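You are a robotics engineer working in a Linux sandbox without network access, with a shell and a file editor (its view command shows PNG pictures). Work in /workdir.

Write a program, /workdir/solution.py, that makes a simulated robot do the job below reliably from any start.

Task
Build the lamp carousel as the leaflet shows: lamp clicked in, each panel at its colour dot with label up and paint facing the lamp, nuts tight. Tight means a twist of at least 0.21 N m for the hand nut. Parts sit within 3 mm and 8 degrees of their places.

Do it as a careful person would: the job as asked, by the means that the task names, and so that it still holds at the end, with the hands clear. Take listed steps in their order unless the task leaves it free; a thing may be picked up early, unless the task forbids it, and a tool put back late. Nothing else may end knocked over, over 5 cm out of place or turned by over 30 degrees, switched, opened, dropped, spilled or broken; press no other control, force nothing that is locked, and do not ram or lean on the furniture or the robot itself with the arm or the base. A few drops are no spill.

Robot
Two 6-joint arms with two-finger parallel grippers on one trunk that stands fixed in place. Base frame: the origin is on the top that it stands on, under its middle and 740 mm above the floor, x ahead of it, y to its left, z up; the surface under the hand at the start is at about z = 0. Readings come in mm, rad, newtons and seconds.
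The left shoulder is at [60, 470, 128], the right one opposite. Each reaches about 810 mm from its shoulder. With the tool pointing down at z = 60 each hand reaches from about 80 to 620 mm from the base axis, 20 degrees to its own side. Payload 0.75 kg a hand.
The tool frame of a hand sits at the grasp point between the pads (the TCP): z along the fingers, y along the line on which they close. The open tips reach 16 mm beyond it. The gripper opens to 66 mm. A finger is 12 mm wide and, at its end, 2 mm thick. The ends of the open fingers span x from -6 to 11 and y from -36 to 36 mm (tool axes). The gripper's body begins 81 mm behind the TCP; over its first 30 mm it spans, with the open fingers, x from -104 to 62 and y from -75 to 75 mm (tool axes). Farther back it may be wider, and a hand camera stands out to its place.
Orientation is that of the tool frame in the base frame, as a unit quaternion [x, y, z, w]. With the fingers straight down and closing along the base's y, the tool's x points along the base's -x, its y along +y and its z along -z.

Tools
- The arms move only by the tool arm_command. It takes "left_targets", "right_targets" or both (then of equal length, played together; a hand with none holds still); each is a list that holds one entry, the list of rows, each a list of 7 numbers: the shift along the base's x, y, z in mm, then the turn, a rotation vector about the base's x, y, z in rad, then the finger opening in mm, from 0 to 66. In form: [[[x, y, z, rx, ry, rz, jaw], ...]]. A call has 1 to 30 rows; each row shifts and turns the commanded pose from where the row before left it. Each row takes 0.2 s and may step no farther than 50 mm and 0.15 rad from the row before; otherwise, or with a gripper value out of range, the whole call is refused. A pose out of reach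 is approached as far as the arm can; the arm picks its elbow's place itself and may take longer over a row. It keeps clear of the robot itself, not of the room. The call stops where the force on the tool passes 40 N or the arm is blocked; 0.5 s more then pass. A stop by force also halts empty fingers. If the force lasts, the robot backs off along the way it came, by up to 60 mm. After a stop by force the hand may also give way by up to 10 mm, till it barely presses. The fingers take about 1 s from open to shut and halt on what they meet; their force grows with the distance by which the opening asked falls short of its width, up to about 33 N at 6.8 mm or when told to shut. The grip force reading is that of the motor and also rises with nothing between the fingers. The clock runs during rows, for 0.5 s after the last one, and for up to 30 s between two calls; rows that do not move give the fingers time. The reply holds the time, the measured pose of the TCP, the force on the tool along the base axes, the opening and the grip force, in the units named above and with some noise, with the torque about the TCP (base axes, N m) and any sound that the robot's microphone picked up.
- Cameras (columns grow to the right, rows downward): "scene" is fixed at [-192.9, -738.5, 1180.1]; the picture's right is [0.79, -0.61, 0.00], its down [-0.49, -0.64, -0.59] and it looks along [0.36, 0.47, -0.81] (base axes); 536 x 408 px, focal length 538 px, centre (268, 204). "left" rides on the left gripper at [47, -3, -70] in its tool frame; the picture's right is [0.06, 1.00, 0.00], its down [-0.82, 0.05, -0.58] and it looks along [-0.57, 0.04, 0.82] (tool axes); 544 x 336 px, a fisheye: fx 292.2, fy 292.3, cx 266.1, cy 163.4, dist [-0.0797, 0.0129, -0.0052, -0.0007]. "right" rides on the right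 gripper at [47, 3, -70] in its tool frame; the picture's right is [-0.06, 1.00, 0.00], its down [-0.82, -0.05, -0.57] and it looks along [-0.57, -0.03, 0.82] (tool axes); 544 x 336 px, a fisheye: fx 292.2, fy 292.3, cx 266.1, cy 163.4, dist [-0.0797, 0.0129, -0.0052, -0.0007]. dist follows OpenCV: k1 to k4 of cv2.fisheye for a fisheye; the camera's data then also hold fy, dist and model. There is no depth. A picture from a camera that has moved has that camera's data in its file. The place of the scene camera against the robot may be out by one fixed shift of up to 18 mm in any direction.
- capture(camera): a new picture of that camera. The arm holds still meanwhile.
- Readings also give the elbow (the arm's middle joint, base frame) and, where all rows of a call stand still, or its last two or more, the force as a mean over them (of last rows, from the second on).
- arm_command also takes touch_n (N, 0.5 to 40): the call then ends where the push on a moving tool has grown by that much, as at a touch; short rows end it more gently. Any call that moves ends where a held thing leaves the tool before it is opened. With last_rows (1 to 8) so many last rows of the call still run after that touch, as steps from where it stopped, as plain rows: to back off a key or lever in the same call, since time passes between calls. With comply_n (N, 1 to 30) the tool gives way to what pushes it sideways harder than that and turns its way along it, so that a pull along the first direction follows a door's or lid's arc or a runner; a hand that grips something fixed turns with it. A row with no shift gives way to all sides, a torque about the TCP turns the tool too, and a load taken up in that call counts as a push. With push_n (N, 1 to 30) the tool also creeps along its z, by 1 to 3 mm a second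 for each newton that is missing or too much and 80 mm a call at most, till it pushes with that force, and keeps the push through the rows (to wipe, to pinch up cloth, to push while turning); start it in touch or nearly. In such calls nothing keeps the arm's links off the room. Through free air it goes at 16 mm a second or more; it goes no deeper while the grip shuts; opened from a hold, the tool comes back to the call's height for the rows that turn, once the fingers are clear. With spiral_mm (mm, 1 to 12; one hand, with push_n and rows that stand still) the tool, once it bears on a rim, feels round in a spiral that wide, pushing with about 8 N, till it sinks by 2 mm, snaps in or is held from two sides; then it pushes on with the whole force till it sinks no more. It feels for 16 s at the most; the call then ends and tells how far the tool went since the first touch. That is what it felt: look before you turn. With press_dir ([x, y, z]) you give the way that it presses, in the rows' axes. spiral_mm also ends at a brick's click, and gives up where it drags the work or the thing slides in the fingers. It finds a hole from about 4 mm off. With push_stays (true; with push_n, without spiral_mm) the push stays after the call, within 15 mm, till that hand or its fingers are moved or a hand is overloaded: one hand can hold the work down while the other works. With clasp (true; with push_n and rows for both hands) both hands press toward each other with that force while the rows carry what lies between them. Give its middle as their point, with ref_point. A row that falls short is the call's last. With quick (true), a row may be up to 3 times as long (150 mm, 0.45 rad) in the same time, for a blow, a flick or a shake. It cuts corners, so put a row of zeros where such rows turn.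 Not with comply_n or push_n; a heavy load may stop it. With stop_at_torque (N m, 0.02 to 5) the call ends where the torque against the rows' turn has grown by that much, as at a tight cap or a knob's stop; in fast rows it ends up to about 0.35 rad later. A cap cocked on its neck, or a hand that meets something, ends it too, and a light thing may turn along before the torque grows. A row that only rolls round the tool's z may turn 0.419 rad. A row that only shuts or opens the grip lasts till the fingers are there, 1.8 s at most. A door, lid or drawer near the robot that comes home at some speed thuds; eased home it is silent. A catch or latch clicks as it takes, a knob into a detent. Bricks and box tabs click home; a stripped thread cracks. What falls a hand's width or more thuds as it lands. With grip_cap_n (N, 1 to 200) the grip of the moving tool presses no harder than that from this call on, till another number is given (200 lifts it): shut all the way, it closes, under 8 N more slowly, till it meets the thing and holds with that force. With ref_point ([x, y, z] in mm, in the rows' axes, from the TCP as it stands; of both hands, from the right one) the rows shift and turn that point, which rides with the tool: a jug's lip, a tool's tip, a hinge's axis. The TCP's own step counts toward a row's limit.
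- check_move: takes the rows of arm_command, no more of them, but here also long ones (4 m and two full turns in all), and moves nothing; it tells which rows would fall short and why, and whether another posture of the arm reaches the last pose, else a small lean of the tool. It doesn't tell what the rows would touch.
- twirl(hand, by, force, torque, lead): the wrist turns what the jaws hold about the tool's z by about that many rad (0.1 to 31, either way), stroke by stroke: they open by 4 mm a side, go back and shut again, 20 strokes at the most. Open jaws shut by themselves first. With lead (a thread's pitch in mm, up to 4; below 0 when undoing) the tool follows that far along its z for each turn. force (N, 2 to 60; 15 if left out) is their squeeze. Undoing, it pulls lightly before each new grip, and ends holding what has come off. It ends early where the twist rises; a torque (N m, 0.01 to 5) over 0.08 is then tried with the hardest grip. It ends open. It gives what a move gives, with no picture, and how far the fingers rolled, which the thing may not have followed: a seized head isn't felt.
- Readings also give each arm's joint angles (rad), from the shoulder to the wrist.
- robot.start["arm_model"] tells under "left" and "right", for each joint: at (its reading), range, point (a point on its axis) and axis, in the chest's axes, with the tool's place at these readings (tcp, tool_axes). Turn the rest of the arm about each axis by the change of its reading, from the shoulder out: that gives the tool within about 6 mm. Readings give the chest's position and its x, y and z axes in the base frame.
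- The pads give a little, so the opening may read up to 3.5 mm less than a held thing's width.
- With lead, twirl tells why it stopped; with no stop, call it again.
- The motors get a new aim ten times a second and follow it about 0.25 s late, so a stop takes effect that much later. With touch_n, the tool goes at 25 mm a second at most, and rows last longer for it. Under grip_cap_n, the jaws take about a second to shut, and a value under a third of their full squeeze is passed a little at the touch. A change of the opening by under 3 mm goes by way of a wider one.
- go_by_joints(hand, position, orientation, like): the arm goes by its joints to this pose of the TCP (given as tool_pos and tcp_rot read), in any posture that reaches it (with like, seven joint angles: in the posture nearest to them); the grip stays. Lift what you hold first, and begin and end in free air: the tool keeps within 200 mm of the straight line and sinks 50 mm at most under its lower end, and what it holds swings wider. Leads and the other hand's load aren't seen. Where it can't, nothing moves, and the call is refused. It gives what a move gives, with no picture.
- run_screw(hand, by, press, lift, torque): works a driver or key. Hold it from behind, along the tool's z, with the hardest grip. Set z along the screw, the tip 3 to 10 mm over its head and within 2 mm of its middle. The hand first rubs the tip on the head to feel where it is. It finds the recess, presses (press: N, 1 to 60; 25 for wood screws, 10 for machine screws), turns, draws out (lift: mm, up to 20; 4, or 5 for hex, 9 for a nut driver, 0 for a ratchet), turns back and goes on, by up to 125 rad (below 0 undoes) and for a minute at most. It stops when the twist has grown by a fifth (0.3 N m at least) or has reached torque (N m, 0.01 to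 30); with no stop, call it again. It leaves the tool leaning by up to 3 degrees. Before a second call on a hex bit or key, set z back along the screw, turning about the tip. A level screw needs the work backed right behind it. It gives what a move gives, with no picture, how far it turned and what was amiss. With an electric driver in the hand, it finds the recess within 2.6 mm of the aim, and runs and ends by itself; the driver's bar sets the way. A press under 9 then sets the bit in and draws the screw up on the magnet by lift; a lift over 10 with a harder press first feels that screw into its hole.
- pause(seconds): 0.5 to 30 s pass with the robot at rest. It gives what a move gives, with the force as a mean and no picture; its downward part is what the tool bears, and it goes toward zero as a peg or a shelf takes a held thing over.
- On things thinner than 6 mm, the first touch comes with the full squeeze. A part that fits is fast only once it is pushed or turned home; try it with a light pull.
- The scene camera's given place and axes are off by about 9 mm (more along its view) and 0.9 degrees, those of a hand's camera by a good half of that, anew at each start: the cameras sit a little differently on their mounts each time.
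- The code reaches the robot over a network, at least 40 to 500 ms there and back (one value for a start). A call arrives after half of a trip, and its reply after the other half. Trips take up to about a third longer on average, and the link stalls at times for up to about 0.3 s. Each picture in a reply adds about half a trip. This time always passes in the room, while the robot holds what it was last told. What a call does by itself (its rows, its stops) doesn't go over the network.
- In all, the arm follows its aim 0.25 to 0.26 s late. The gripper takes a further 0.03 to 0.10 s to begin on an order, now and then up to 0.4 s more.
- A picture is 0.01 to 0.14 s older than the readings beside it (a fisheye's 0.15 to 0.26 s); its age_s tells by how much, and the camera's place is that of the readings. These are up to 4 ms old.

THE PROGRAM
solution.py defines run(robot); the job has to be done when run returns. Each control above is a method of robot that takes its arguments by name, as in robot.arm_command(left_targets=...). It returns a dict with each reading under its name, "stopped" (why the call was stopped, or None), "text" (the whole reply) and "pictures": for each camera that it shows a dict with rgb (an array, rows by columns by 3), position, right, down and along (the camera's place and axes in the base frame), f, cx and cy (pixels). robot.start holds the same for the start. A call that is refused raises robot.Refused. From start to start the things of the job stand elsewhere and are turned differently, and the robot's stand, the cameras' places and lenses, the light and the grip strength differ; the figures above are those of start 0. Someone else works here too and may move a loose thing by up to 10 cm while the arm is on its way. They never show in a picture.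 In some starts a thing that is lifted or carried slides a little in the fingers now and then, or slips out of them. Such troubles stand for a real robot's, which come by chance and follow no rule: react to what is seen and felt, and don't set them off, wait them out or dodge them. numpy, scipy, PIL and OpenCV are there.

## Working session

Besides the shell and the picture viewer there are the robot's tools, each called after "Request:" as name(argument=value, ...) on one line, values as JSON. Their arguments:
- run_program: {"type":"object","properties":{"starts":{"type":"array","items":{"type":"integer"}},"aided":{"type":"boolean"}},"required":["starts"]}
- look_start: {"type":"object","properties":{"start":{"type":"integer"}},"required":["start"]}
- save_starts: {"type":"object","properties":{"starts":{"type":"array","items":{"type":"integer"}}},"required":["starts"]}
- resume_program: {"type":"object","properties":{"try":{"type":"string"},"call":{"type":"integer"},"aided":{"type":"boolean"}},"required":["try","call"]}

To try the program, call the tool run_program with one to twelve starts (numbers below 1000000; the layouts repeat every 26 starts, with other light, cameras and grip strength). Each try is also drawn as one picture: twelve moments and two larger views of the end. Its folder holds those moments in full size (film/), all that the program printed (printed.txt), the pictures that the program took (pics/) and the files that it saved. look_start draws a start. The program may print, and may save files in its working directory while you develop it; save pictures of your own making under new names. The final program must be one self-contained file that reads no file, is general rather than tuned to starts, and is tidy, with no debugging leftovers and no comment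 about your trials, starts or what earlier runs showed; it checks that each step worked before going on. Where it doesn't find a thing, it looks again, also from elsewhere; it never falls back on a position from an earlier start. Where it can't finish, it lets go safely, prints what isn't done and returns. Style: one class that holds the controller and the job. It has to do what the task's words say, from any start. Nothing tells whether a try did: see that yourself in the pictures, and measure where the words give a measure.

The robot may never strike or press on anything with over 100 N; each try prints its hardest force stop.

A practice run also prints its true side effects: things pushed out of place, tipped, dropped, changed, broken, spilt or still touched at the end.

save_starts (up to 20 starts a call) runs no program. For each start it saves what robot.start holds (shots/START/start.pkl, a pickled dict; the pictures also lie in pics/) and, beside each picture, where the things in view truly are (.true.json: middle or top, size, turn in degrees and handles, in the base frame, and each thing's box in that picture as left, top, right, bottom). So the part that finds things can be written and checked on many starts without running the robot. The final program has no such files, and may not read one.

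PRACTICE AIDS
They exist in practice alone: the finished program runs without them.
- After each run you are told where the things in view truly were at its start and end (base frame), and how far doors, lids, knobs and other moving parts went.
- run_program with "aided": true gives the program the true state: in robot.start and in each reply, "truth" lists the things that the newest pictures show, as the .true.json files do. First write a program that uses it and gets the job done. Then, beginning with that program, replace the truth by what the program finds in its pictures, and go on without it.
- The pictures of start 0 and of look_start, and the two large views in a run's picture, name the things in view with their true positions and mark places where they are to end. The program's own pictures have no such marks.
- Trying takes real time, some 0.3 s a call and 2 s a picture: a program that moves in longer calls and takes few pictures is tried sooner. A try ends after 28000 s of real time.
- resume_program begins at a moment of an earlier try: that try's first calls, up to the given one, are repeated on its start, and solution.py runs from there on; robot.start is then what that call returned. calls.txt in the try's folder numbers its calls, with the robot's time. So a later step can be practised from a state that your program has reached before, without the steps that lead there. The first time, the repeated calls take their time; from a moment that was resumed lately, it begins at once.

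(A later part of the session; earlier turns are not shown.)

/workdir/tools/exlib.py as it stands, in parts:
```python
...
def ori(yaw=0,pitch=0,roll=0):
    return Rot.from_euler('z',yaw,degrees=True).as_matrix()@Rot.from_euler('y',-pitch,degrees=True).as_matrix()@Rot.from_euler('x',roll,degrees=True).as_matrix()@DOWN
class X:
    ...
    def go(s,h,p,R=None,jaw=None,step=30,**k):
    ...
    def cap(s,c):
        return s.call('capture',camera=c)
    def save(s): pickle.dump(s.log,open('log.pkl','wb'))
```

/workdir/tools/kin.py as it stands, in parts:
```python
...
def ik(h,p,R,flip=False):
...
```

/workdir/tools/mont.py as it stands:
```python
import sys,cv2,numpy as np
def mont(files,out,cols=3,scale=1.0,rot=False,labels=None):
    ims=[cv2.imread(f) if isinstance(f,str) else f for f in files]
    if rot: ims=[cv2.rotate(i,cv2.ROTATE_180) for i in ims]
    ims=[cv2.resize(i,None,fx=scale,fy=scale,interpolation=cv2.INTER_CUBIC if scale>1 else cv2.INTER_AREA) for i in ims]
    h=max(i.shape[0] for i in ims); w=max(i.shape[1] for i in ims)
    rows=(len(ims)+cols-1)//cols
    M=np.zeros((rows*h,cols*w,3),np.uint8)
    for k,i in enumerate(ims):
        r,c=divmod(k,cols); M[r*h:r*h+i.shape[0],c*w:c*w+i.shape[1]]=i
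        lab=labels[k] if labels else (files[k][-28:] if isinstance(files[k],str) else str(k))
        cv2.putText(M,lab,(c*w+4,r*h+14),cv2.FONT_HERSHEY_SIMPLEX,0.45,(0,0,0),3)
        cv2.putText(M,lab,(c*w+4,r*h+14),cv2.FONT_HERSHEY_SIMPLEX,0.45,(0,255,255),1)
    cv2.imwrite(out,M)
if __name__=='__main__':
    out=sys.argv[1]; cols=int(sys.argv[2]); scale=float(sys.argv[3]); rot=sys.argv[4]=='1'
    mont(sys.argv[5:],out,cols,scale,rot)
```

Request:
run_program(starts=[18])

```text
start 18: the program ran to its end; ended at 66 s after 70 calls; force stops 0; side effects: none; picture: runs/005_start18/film.png
truly, at the start (base frame, mm): carousel base middle [281.0, -7.0, 77.0], turned -87.0 degrees; red exposure panel middle [275.0, 272.0, 68.0], turned -101.0 degrees; yellow exposure panel middle [212.0, 348.0, 68.0], turned -101.0 degrees; blue exposure panel middle [189.0, 226.0, 68.0], turned -101.0 degrees; orange exposure panel middle [263.0, 211.0, 68.0], turned -101.0 degrees; green exposure panel middle [204.0, 286.0, 68.0], turned -101.0 degrees; purple exposure panel middle [287.0, 333.0, 68.0], turned -101.0 degrees; narrow filter tube middle [259.0, -168.0, 57.0], turned -73.0 degrees; wide filter tube middle [140.0, -353.0, 57.0], turned -88.0 degrees; filter lid middle [442.0, -331.0, 9.0], turned -163.0 degrees; spacer tube middle [348.0, -234.0, 67.0], turned -84.0 degrees; spacer tube middle [353.0, -286.0, 67.0], turned -84.0 degrees; spacer tube middle [358.0, -338.0, 67.0], turned -84.0 degrees; top ring middle [477.0, 280.0, 17.0], turned -89.0 degrees; xenon lamp middle [343.0, -183.0, 69.0], turned -84.0 degrees; hand nut middle [94.0, -187.0, 8.0], turned 69.0 degrees
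truly, at the end (base frame, mm): carousel base middle [281.0, -7.0, 77.0], turned -87.0 degrees; red exposure panel middle [275.0, 272.0, 68.0], turned -101.0 degrees; yellow exposure panel middle [212.0, 348.0, 68.0], turned -101.0 degrees; blue exposure panel middle [189.0, 226.0, 68.0], turned -101.0 degrees; orange exposure panel middle [263.0, 211.0, 68.0], turned -101.0 degrees; green exposure panel middle [204.0, 286.0, 68.0], turned -101.0 degrees; purple exposure panel middle [287.0, 333.0, 68.0], turned -101.0 degrees; narrow filter tube middle [259.0, -168.0, 57.0], turned -73.0 degrees; wide filter tube middle [140.0, -353.0, 57.0], turned -88.0 degrees; filter lid middle [442.0, -331.0, 9.0], turned -163.0 degrees; spacer tube middle [348.0, -234.0, 67.0], turned -84.0 degrees; spacer tube middle [353.0, -286.0, 67.0], turned -84.0 degrees; spacer tube middle [358.0, -338.0, 67.0], turned -84.0 degrees; top ring middle [477.0, 280.0, 17.0], turned -89.0 degrees; xenon lamp middle [343.0, -183.0, 69.0], turned -84.0 degrees; hand nut middle [94.0, -187.0, 8.0], turned 69.0 degrees
-2.4, -3.1, -2.0] w 65.9 t 45.1 []
right go [ 330 -243  260] err [-0.1 -1.5 -2.9] [-0.34  0.11  0.11] F [-1.3, -0.2, -0.3] w 65.9 t 46.0 []
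right go [ 330 -244  260] err [-0.1 -0.5 -2.9] [-0.34  0.11  0.11] F [-1.0, -1.5, -0.9] w 65.9 t 46.8 []
right go [ 330 -245  260] err [-0.1  0.5 -2.8] [-0.34  0.11  0.11] F [0.7, 1.0, 0.2] w 65.9 t 47.7 []
right go [ 330 -246  260] err [-0.1  1.5 -2.9] [-0.34  0.11  0.11] F [1.3, 0.8, 0.5] w 65.9 t 48.5 []
right go [ 330 -247  260] err [ 0.2  2.1 -2.9] [-0.34  0.11  0.23] F [1.9, 1.6, 2.0] w 65.9 t 49.4 []
right go [ 330 -248  260] err [ 0.2  3.  -3. ] [-0.34  0.11  0.23] F [1.6, 1.8, 1.1] w 65.9 t 50.3 []
right go [ 330 -249  260] err [ 0.4  3.1 -3.6] [-0.46  0.23  0.23] F [3.1, 2.7, 0.8] w 65.9 t 51.2 []
right go [ 330 -250  260] err [ 0.5  3.2 -4.2] [-0.46  0.34  0.23] F [2.4, 3.9, 1.1] w 65.9 t 52.1 []
right go [ 330 -250  259] err [ 0.6  3.3 -3.4] [-0.46  0.34  0.23] F [2.3, 2.7, 1.8] w 65.9 t 52.9 []
right go [ 330 -250  258] err [ 0.9  3.3 -3.9] [-0.46  0.34  0.23] F [2.2, 2.6, 0.9] w 65.9 t 53.8 []
right go [ 330 -250  257] err [ 0.2  2.7 -4.9] [-0.46  0.34  0.23] F [2.3, 4.1, 1.2] w 65.9 t 54.7 []
right go [ 330 -250  256] err [ 0.7  2.3 -4.4] [-0.46  0.34  0.23] F [2.6, 1.4, 2.3] w 65.9 t 55.5 []
right go [ 330 -250  255] err [ 1.1  2.2 -3.9] [-0.46  0.34  0.23] F [2.8, 2.1, 0.6] w 65.9 t 56.4 []
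right go [ 330 -250  254] err [ 0.9  2.3 -4.3] [-0.57  0.34  0.23] F [2.4, 2.7, 0.7] w 65.9 t 57.3 []
right go [ 330 -250  253] err [ 0.9  2.3 -3.3] [-0.57  0.34  0.23] F [2.0, 2.1, 1.5] w 65.9 t 58.1 []
right go [ 330 -250  252] err [ 1.3  2.6 -2.6] [-0.46  0.23  0.23] F [2.5, 1.9, 1.9] w 65.9 t 59.0 []
right go [ 330 -250  253] err [ 1.   2.2 -4.4] [-0.46  0.34  0.23] F [2.2, 0.8, 2.1] w 65.9 t 59.9 []
right go [ 330 -250  254] err [ 0.3  1.6 -5.5] [-0.57  0.34  0.23] F [2.3, 1.2, 0.1] w 65.9 t 60.8 []
right go [ 330 -250  255] err [-0.2  1.1 -6.4] [-0.69  0.57  0.23] F [1.2, 1.0, -1.2] w 65.9 t 61.7 []
right go [ 330 -250  256] err [-0.8  0.8 -7. ] [-0.8   0.69  0.23] F [-0.8, -0.9, -1.1] w 65.9 t 62.6 []
right go [ 330 -250  257] err [-0.6  0.7 -7.2] [-0.69  0.69  0.23] F [-1.1, -0.8, -2.3] w 65.9 t 63.4 []
right go [ 330 -250  258] err [-0.9  0.5 -7.9] [-0.8   0.69  0.23] F [0.7, 0.0, -1.7] w 65.9 t 64.3 []
right go [ 330 -250  259] err [-1.   0.3 -8. ] [-0.8   0.8   0.23] F [-0.1, 0.1, -1.8] w 65.9 t 65.2 []
right go [ 330 -250  260] err [-0.9  0.4 -7.1] [-0.8   0.69  0.23] F [0.0, 0.1, -0.8] w 65.9 t 66.0 []
```

```bash
cd /workdir; cut -c1-200 runs/005_start18/printed.txt | head -58 | grep -v array; python3 tools/mont.py tmp/m.png 3 1.2 1 $(ls runs/005_start18/pics/*{left,right}.png | grep -v 000_)
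```

```text
left go [290   0 230] err [ 0.3 -1.5 -6.9] [ 0.8   0.42 -0.56] F [2.0, -6.6, 1.7] w 66.1 t 1.4 []
        0.69667953]), np.float64(-12.673593857715787), np.float64(0.1609528369882137))
        0.7583699 ]), np.float64(4.390730171555788), np.float64(0.375243386722917))
left go [507.2  75.  177.2] err [-2.8  3.5 -0.3] [-0.4   0.39 -0.41] F [-4.1, 5.9, -2.3] w 66.1 t 3.7 []
        0.80903748]), np.float64(-80.86026986401794), np.float64(0.1609528369882137))
        0.84362783]), np.float64(-65.531263222799), np.float64(0.1609528369882137))
left go [350 100 230] err [ 2.7 -1.3 -2.6] [ 0.02  0.24 -0.23] F [3.1, -2.8, 1.8] w 66.1 t 5.8 []
left go [380 300 250] err [ 2.6 -0.8  4.7] [-0.69  0.34  0.34] F [2.8, -1.7, 1.6] w 66.1 t 7.8 []
right go [ 400 -230  260] err [-0.7 -3.6  2.6] [ 0.3  -0.04  0.29] F [1.3, 0.0, 1.9] w 65.9 t 9.5 []
        0.60928302]), np.float64(72.79560365479631), np.float64(0.9087030679692225))
right go [ 538.6 -230.   243.4] err [-5.5  0.9 -7.4] [-0.45  0.93  0.35] F [-3.8, -1.9, -1.4] w 65.9 t 11.2 []
        0.5943881 ]), np.float64(92.69424887226194), np.float64(0.8862443133565845))
right go [ 507.2 -230.   177.2] err [-1.9  2.6  0.9] [ 0.17 -0.42  0.38] F [0.1, 1.1, 1.3] w 65.9 t 12.7 []
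       0.529377  ]), np.float64(75.07071115283554), np.float64(0.6751343781946437))
right go [ 470.2 -230.   164.7] err [-2.5 -0.5 -4.2] [-0.23  0.    0.34] F [-4.4, -1.4, -1.7] w 65.9 t 14.2 []
        0.71352801]), np.float64(20.91696655531962), np.float64(0.6235261963394951))
right go [ 538.6 -130.   243.4] err [-0.6 -1.7 -7.6] [-0.67  0.93  0.29] F [-3.9, -4.9, -2.8] w 65.9 t 16.1 []
        0.73267713]), np.float64(38.991572119648595), np.float64(0.6396357096239897))
right go [ 507.2 -130.   177.2] err [ -1.7   1.2 -17.9] [-1.33  0.75  0.37] F [5.2, 5.3, 1.2] w 65.9 t 17.6 []
       0.69209481]), np.float64(22.989539589624655), np.float64(0.489777590774102))
right go [ 470.2 -130.   164.7] err [-4.4  1.  -6.3] [-0.46  0.    0.23] F [-4.9, -4.0, -1.2] w 65.9 t 19.2 []
right go [ 330 -250  260] err [ 3.1  4.3 -3.6] [-0.46  0.11  0.23] F [2.8, 1.4, 1.2] w 65.9 t 21.6 []
right go [ 330 -250  260] err [ 2.4  3.9 -3.6] [-0.34  0.23  0.23] F [3.6, 2.4, 0.8] w 65.9 t 22.4 []
right go [ 330 -250  260] err [ 2.4  3.8 -3.6] [-0.34  0.23  0.23] F [2.9, 2.6, 1.7] w 65.9 t 23.3 []
right go [ 330 -250  260] err [ 2.3  3.7 -3.6] [-0.34  0.23  0.23] F [1.6, 2.2, 0.9] w 65.9 t 24.2 []
right go [ 331 -250  260] err [ 2.   2.5 -4.1] [-0.46  0.34  0.23] F [2.1, 3.1, 1.4] w 65.9 t 25.1 []
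right go [ 332 -250  260] err [ 1.   2.4 -4.1] [-0.46  0.34  0.23] F [2.1, 1.6, 0.3] w 65.9 t 25.9 []
right go [ 333 -250  260] err [ 0.2  2.  -4.1] [-0.46  0.34  0.23] F [0.6, 0.4, -0.9] w 65.9 t 26.8 []
right go [ 334 -250  260] err [-0.9  1.9 -4. ] [-0.46  0.34  0.23] F [-0.6, -0.6, -0.7] w 65.9 t 27.7 []
right go [ 335 -250  260] err [-1.1  1.  -3.8] [-0.46  0.34  0.23] F [-1.4, -0.7, -2.1] w 65.9 t 28.5 []
right go [ 336 -250  260] err [-2.   1.  -3.6] [-0.46  0.34  0.23] F [-1.9, -0.1, -0.5] w 65.9 t 29.4 []
right go [ 337 -250  260] err [-2.3  0.8 -3. ] [-0.34  0.23  0.23] F [-2.0, -1.5, -2.2] w 65.9 t 30.3 []
right go [ 338 -250  260] err [-2.8  0.7 -2.7] [-0.34  0.11  0.23] F [-2.6, -2.3, -1.1] w 65.9 t 31.1 []
right go [ 337 -250  260] err [-1.7  0.5 -2.7] [-0.34  0.11  0.23] F [-1.9, -0.7, -0.7] w 65.9 t 32.0 []
right go [ 336 -250  260] err [-0.6  0.5 -2.6] [-0.34  0.11  0.23] F [-0.9, 0.8, -0.5] w 65.9 t 32.9 []
right go [ 335 -250  260] err [ 0.4  0.5 -2.6] [-0.34  0.11  0.23] F [-0.2, 0.3, 0.2] w 65.9 t 33.8 []
right go [ 334 -250  260] err [ 1.4  0.5 -2.6] [-0.34  0.11  0.23] F [2.3, 2.1, 1.4] w 65.9 t 34.6 []
right go [ 333 -250  260] err [ 1.9  0.3 -3.8] [-0.46  0.34  0.23] F [2.2, 1.3, 2.1] w 65.9 t 35.5 []
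right go [ 332 -250  260] err [ 2.8  0.2 -3.6] [-0.46  0.34  0.23] F [2.6, 2.4, 1.7] w 65.9 t 36.4 []
right go [ 331 -250  260] err [ 2.9 -0.2 -4.2] [-0.46  0.34  0.11] F [3.4, 1.6, 0.9] w 65.9 t 37.2 []
right go [ 330 -250  260] err [ 3.4 -0.2 -3.9] [-0.46  0.34  0.11] F [3.9, 1.2, 1.1] w 65.9 t 38.1 []
right go [ 330 -249  260] err [ 2.7 -1.  -4.1] [-0.46  0.34  0.11] F [1.7, 1.3, 0.7] w 65.9 t 39.0 []
right go [ 330 -248  260] err [ 2.4 -1.5 -3.7] [-0.46  0.34  0.11] F [2.3, 1.0, 0.3] w 65.9 t 39.8 []
right go [ 330 -247  260] err [ 1.4 -1.6 -3.9] [-0.46  0.34  0.11] F [-0.6, -0.6, -1.4] w 65.9 t 40.7 []
right go [ 330 -246  260] err [ 1.4 -2.5 -3.8] [-0.46  0.34  0.11] F [0.0, -0.4, -0.7] w 65.9 t 41.6 []
right go [ 330 -245  260] err [ 0.4 -2.3 -3.6] [-0.46  0.34  0.11] F [-0.3, -1.2, -0.9] w 65.9 t 42.5 []
right go [ 330 -244  260] err [ 0.1 -2.9 -3.5] [-0.46  0.34  0.11] F [-0.4, -1.2, -1.2] w 65.9 t 43.3 []
right go [ 330 -243  260] err [-0.2 -3.  -3. ] [-0.46  0.23  0.11] F [-1.1, -2.7, -1.8] w 65.9 t 44.2 []
```

View /workdir/tmp/m.png

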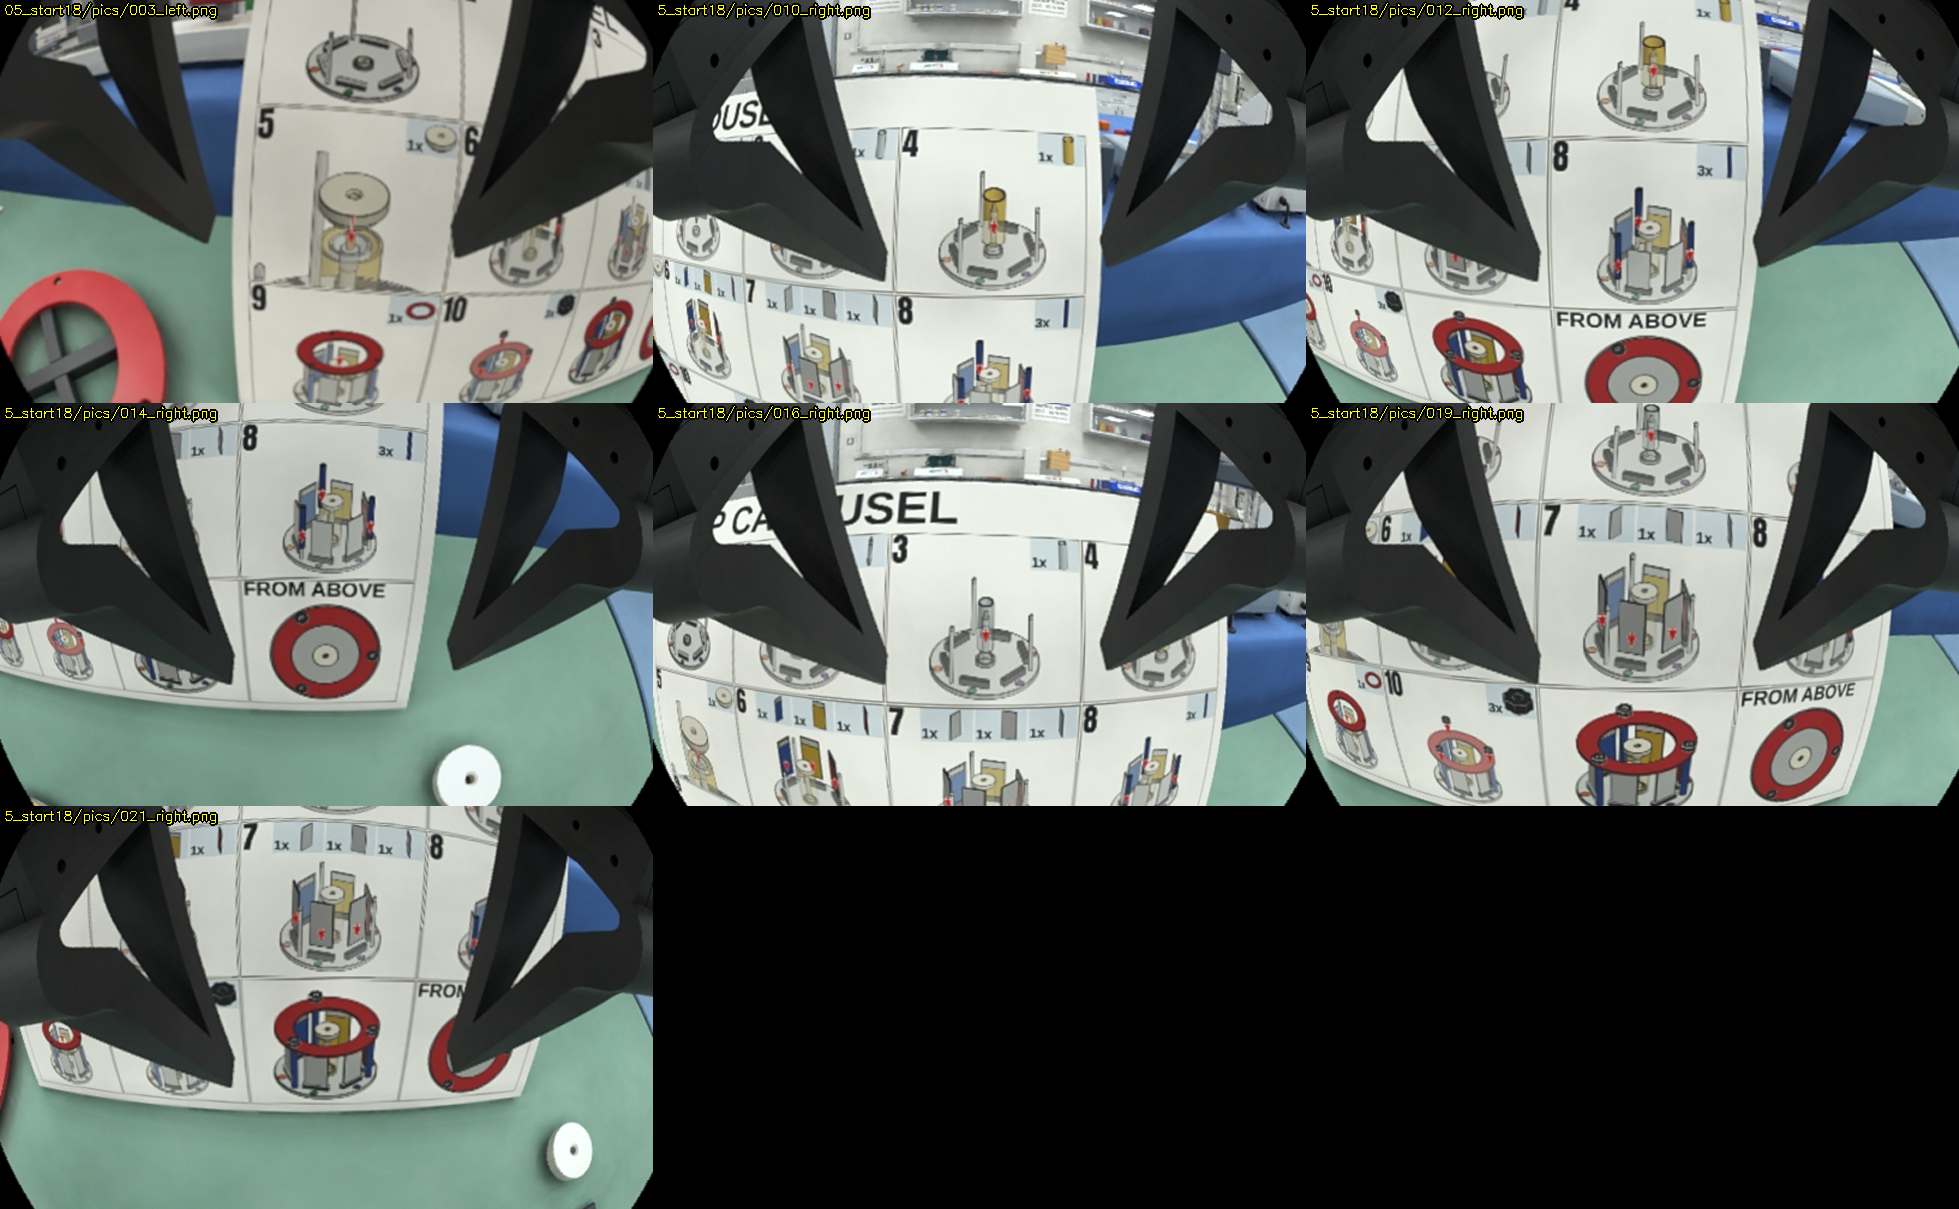

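```bash
cd /workdir; cat >> tools/exlib.py <<'E'
def look_pose(t,dist,yaw,pitch,ang=25):
    R=ori(yaw,pitch); a=np.radians(ang); d=R@[-np.sin(a),0,np.cos(a)]
    return np.array(t,float)-d*dist-R@[47,0,-70],R
def look(x,h,t,dist,yaw,pitch,ang=25,via=None):
    p,R=look_pose(t,dist,yaw,pitch,ang); q,m,l=ik(h,p,R)
    if m<3 or l<0.03: print('unreachable',h,t,p,m,l); return
    if via: 
        p0,R0=x.cmd[h]; x.go(h,[p0[0],p0[1],max(via,p0[2])]); x.go(h,[p[0],p[1],max(via,p[2])],R)
    x.go(h,p,R); x.cap(h)
E
cat > tmp/job.py <<'E'
import time
def run(robot):
    x=X(robot); t0=time.time()
    x.go('left',[290,100,215],ori(0,0)); print(time.time()-t0)
    x.cap('left'); print(time.time()-t0)
    look(x,'left',[285,0,10],270,-60,-5,28)
    look(x,'left',[285,0,10],270,-90,10,28)
    look(x,'left',[285,0,10],160,-90,0,15)
    look(x,'left',[285,0,20],120,-90,0,15)
    look(x,'left',[285,0,20],120,-90,20,25)
    x.go('left',[290,30,200],ori(-90,0))
    look(x,'left',[180,270,100],250,0,0,25,via=200)
    look(x,'left',[180,270,100],250,-68,0,25,via=200)
    look(x,'left',[180,270,80],200,22,20,30,via=200)
    look(x,'left',[180,270,80],250,-150,0,35,via=200)
    look(x,'left',[233,225,128],140,-68,0,25,via=200)
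    look(x,'left',[435,285,20],250,0,-5,25,via=200)
    look(x,'left',[435,285,20],190,0,25,30,via=200)
    print(time.time()-t0)
    look(x,'right',[441,-208,80],200,0,0,40,via=200)
    look(x,'right',[441,-208,20],150,-20,15,35,via=200)
    look(x,'right',[441,-208,130],130,0,0,25,via=200)
    look(x,'right',[386,-354,128],130,0,0,20,via=200)
    look(x,'right',[297,-370,10],130,0,0,20,via=200)
    look(x,'right',[297,-370,10],150,0,20,45)
    look(x,'right',[257,-155,10],120,0,0,20,via=200)
    look(x,'right',[278,-231,114],130,0,0,20,via=200)
    look(x,'right',[458,-107,100],150,0,0,25,via=200)
    look(x,'right',[285,0,10],270,60,0,28,via=200)
    look(x,'right',[285,0,10],270,90,20,28)
    look(x,'right',[285,0,10],180,90,30,28)
    print(time.time()-t0)
    x.save()
E
cat tools/kin.py tools/exlib.py tmp/job.py > solution.py
```

```text
(no output)
```

Request:
run_program(starts=[10])

```text
start 10: the program ran to its end; ended at 100 s after 83 calls; force stops 0; side effects: none; picture: runs/006_start10/film.png
truly, at the start (base frame, mm): carousel base middle [285.0, 0.0, 77.0], turned -90.0 degrees; red exposure panel middle [210.0, 282.0, 68.0], turned -68.0 degrees; yellow exposure panel middle [116.0, 311.0, 68.0], turned -68.0 degrees; blue exposure panel middle [162.0, 196.0, 68.0], turned -68.0 degrees; orange exposure panel middle [233.0, 225.0, 68.0], turned -68.0 degrees; green exposure panel middle [143.0, 255.0, 68.0], turned -68.0 degrees; purple exposure panel middle [186.0, 339.0, 68.0], turned -68.0 degrees; narrow filter tube middle [458.0, -107.0, 57.0], turned -32.0 degrees; wide filter tube middle [278.0, -231.0, 57.0], turned 157.0 degrees; filter lid middle [297.0, -370.0, 9.0], turned -53.0 degrees; spacer tube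 middle [423.0, -257.0, 67.0], turned -111.0 degrees; spacer tube middle [404.0, -306.0, 67.0], turned -111.0 degrees; spacer tube middle [386.0, -354.0, 67.0], turned -111.0 degrees; top ring middle [435.0, 285.0, 17.0], turned -89.0 degrees; xenon lamp middle [441.0, -208.0, 69.0], turned -111.0 degrees; hand nut middle [257.0, -155.0, 8.0], turned -57.0 degrees
truly, at the end (base frame, mm): carousel base middle [286.0, 1.0, 77.0], turned -90.0 degrees; red exposure panel middle [210.0, 282.0, 68.0], turned -68.0 degrees; yellow exposure panel middle [116.0, 311.0, 68.0], turned -68.0 degrees; blue exposure panel middle [162.0, 196.0, 68.0], turned -68.0 degrees; orange exposure panel middle [233.0, 225.0, 68.0], turned -68.0 degrees; green exposure panel middle [143.0, 255.0, 68.0], turned -68.0 degrees; purple exposure panel middle [186.0, 339.0, 68.0], turned -68.0 degrees; narrow filter tube middle [458.0, -107.0, 57.0], turned -32.0 degrees; wide filter tube middle [278.0, -230.0, 57.0], turned 157.0 degrees; filter lid middle [297.0, -370.0, 9.0], turned -53.0 degrees; spacer tube middle [423.0, -257.0, 67.0], turned -111.0 degrees; spacer tube middle [404.0, -306.0, 67.0], turned -111.0 degrees; spacer tube middle [386.0, -354.0, 67.0], turned -111.0 degrees; top ring middle [435.0, 285.0, 17.0], turned -89.0 degrees; xenon lamp middle [441.0, -208.0, 69.0], turned -111.0 degrees; hand nut middle [257.0, -155.0, 8.0], turned -57.0 degrees
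go [ 433.1 -208.   200. ] err [-2.7 -1.1  1.2] [-0.57 -0.46 -0.46] F [-3.6, -2.1, -1.5] w 66.4 t 64.4 []
right go [ 433.1 -208.   177.8] err [-1.   0.5  4.7] [-0.23 -0.92 -0.34] F [0.0, 0.2, 1.0] w 66.4 t 65.3 []
right go [ 433.1 -208.   200. ] err [-0.9  0.7 -0.3] [-0.46 -0.34 -0.34] F [-2.9, -2.2, -1.6] w 66.4 t 66.5 []
right go [ 388.5 -354.   200. ] err [0.9 1.4 0.1] [-0.34  0.34 -0.23] F [2.6, 0.4, 1.2] w 66.4 t 68.4 []
right go [ 388.5 -354.   180.2] err [0.3 1.  3.2] [-0.11 -0.23 -0.11] F [0.6, 1.1, 1.1] w 66.4 t 69.3 []
right go [ 388.5 -354.   200. ] err [-2.   0.2 -6.2] [-0.34  0.92 -0.11] F [-0.6, 0.6, -1.9] w 66.4 t 70.5 []
right go [ 299.5 -370.   200. ] err [ 2.4 -1.   2.6] [-0.11 -0.23  0.  ] F [2.0, 0.8, 0.9] w 66.4 t 72.1 []
right go [ 299.5 -370.    62.2] err [ 0.3 -0.5  9.6] [ 0.23 -0.69  0.  ] F [0.2, 1.0, 0.3] w 66.4 t 73.8 []
right go [ 229.2 -370.    23.7] err [1.7 0.3 5.7] [ 0.06 -0.39 -0.34] F [0.9, 0.9, -0.5] w 66.4 t 75.3 []
right go [ 229.2 -370.   200. ] err [ 0.6 -0.3 -1. ] [-0.32 -0.17 -0.17] F [-0.4, 0.6, -0.7] w 66.4 t 77.6 []
right go [ 263. -155.  200.] err [ 0.4 -3.4  0.6] [-0.46 -0.57  0.23] F [-1.4, -3.1, -1.9] w 66.4 t 79.9 []
right go [ 263.  -155.    52.8] err [ 2.9 -1.2 12.6] [ 0.34 -1.03  0.  ] F [-3.1, -9.0, 12.6] w 65.0 t 81.6 []
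right go [ 263. -155.  200.] err [ 1.2 -3.4 -7.1] [-1.38  0.   -0.23] F [0.3, -0.3, -1.2] w 66.0 t 83.6 []
right go [ 280.5 -231.   200. ] err [ 0.3  1.1 -0.2] [-0.57 -0.34 -0.11] F [1.9, 1.8, 1.2] w 66.0 t 84.9 []
right go [ 280.5 -231.   166.2] err [-1.2 -0.2  6. ] [ 0.  -0.8  0. ] F [0.3, 0.2, 1.4] w 66.0 t 86.0 []
right go [ 280.5 -231.   200. ] err [-1.   0.  -0.5] [-0.92  0.    0.  ] F [-0.8, -0.4, -1.2] w 66.0 t 87.4 []
right go [ 441.6 -107.   200. ] err [-1.4  1.8 -3.6] [-0.57 -0.11 -0.11] F [-4.4, -3.7, -2.4] w 66.0 t 89.5 []
right go [ 441.6 -107.   165.9] err [  1.3   2.3 -13.7] [-1.15  0.57  0.  ] F [5.9, 6.4, 0.9] w 66.0 t 90.6 []
right go [ 441.6 -107.   200. ] err [-0.   0.6 -4.5] [-0.46 -0.23 -0.11] F [-5.7, -4.4, -2.3] w 66.0 t 92.0 []
right go [245.1 -69.1 200. ] err [ 4.6 -0.7 -6.3] [-0.5   0.64 -0.77] F [2.0, 4.7, 1.9] w 66.0 t 94.6 []
right go [245.1 -69.1 178.4] err [ 4.7 -1.2 -3.6] [-0.29  0.5  -0.41] F [1.6, 4.0, 0.0] w 66.0 t 95.5 []
right go [ 285.  -132.5  141. ] err [ 0.3 -1.8 -4.4] [-0.22  1.41 -0.08] F [2.7, 2.5, -0.3] w 66.0 t 97.7 []
right go [285.  -76.9  68.3] err [ 0.8 -4.3  4.5] [0.25 0.88 0.15] F [-0.2, -0.1, 0.8] w 66.0 t 99.5 []
118.8666262626648
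```

```bash
cd /workdir; R=$(ls -d runs/*start10 | tail -1); grep -v ' go ' $R/printed.txt; ls $R/pics/*.png | xargs -n1 basename | tr '\n' ' '; python3 tools/mont.py tmp/m.png 3 1.2 1 $(ls $R/pics/*left.png | grep -v 000_); python3 tools/mont.py tmp/m2.png 3 1.2 1 $(ls $R/pics/*right.png | grep -v 000_)
```

```text
1.0455148220062256
2.960758924484253
60.03185987472534
118.8666262626648
000_left.png 000_right.png 000_scene.png 002_left.png 004_left.png 007_left.png 009_left.png 011_left.png 014_left.png 020_left.png 025_left.png 030_left.png 035_left.png 040_left.png 045_left.png 049_left.png 054_right.png 059_right.png 064_right.png 068_right.png 073_right.png 076_right.png 081_right.png 085_right.png 090_right.png 095_right.png 097_right.png 099_right.png 
```

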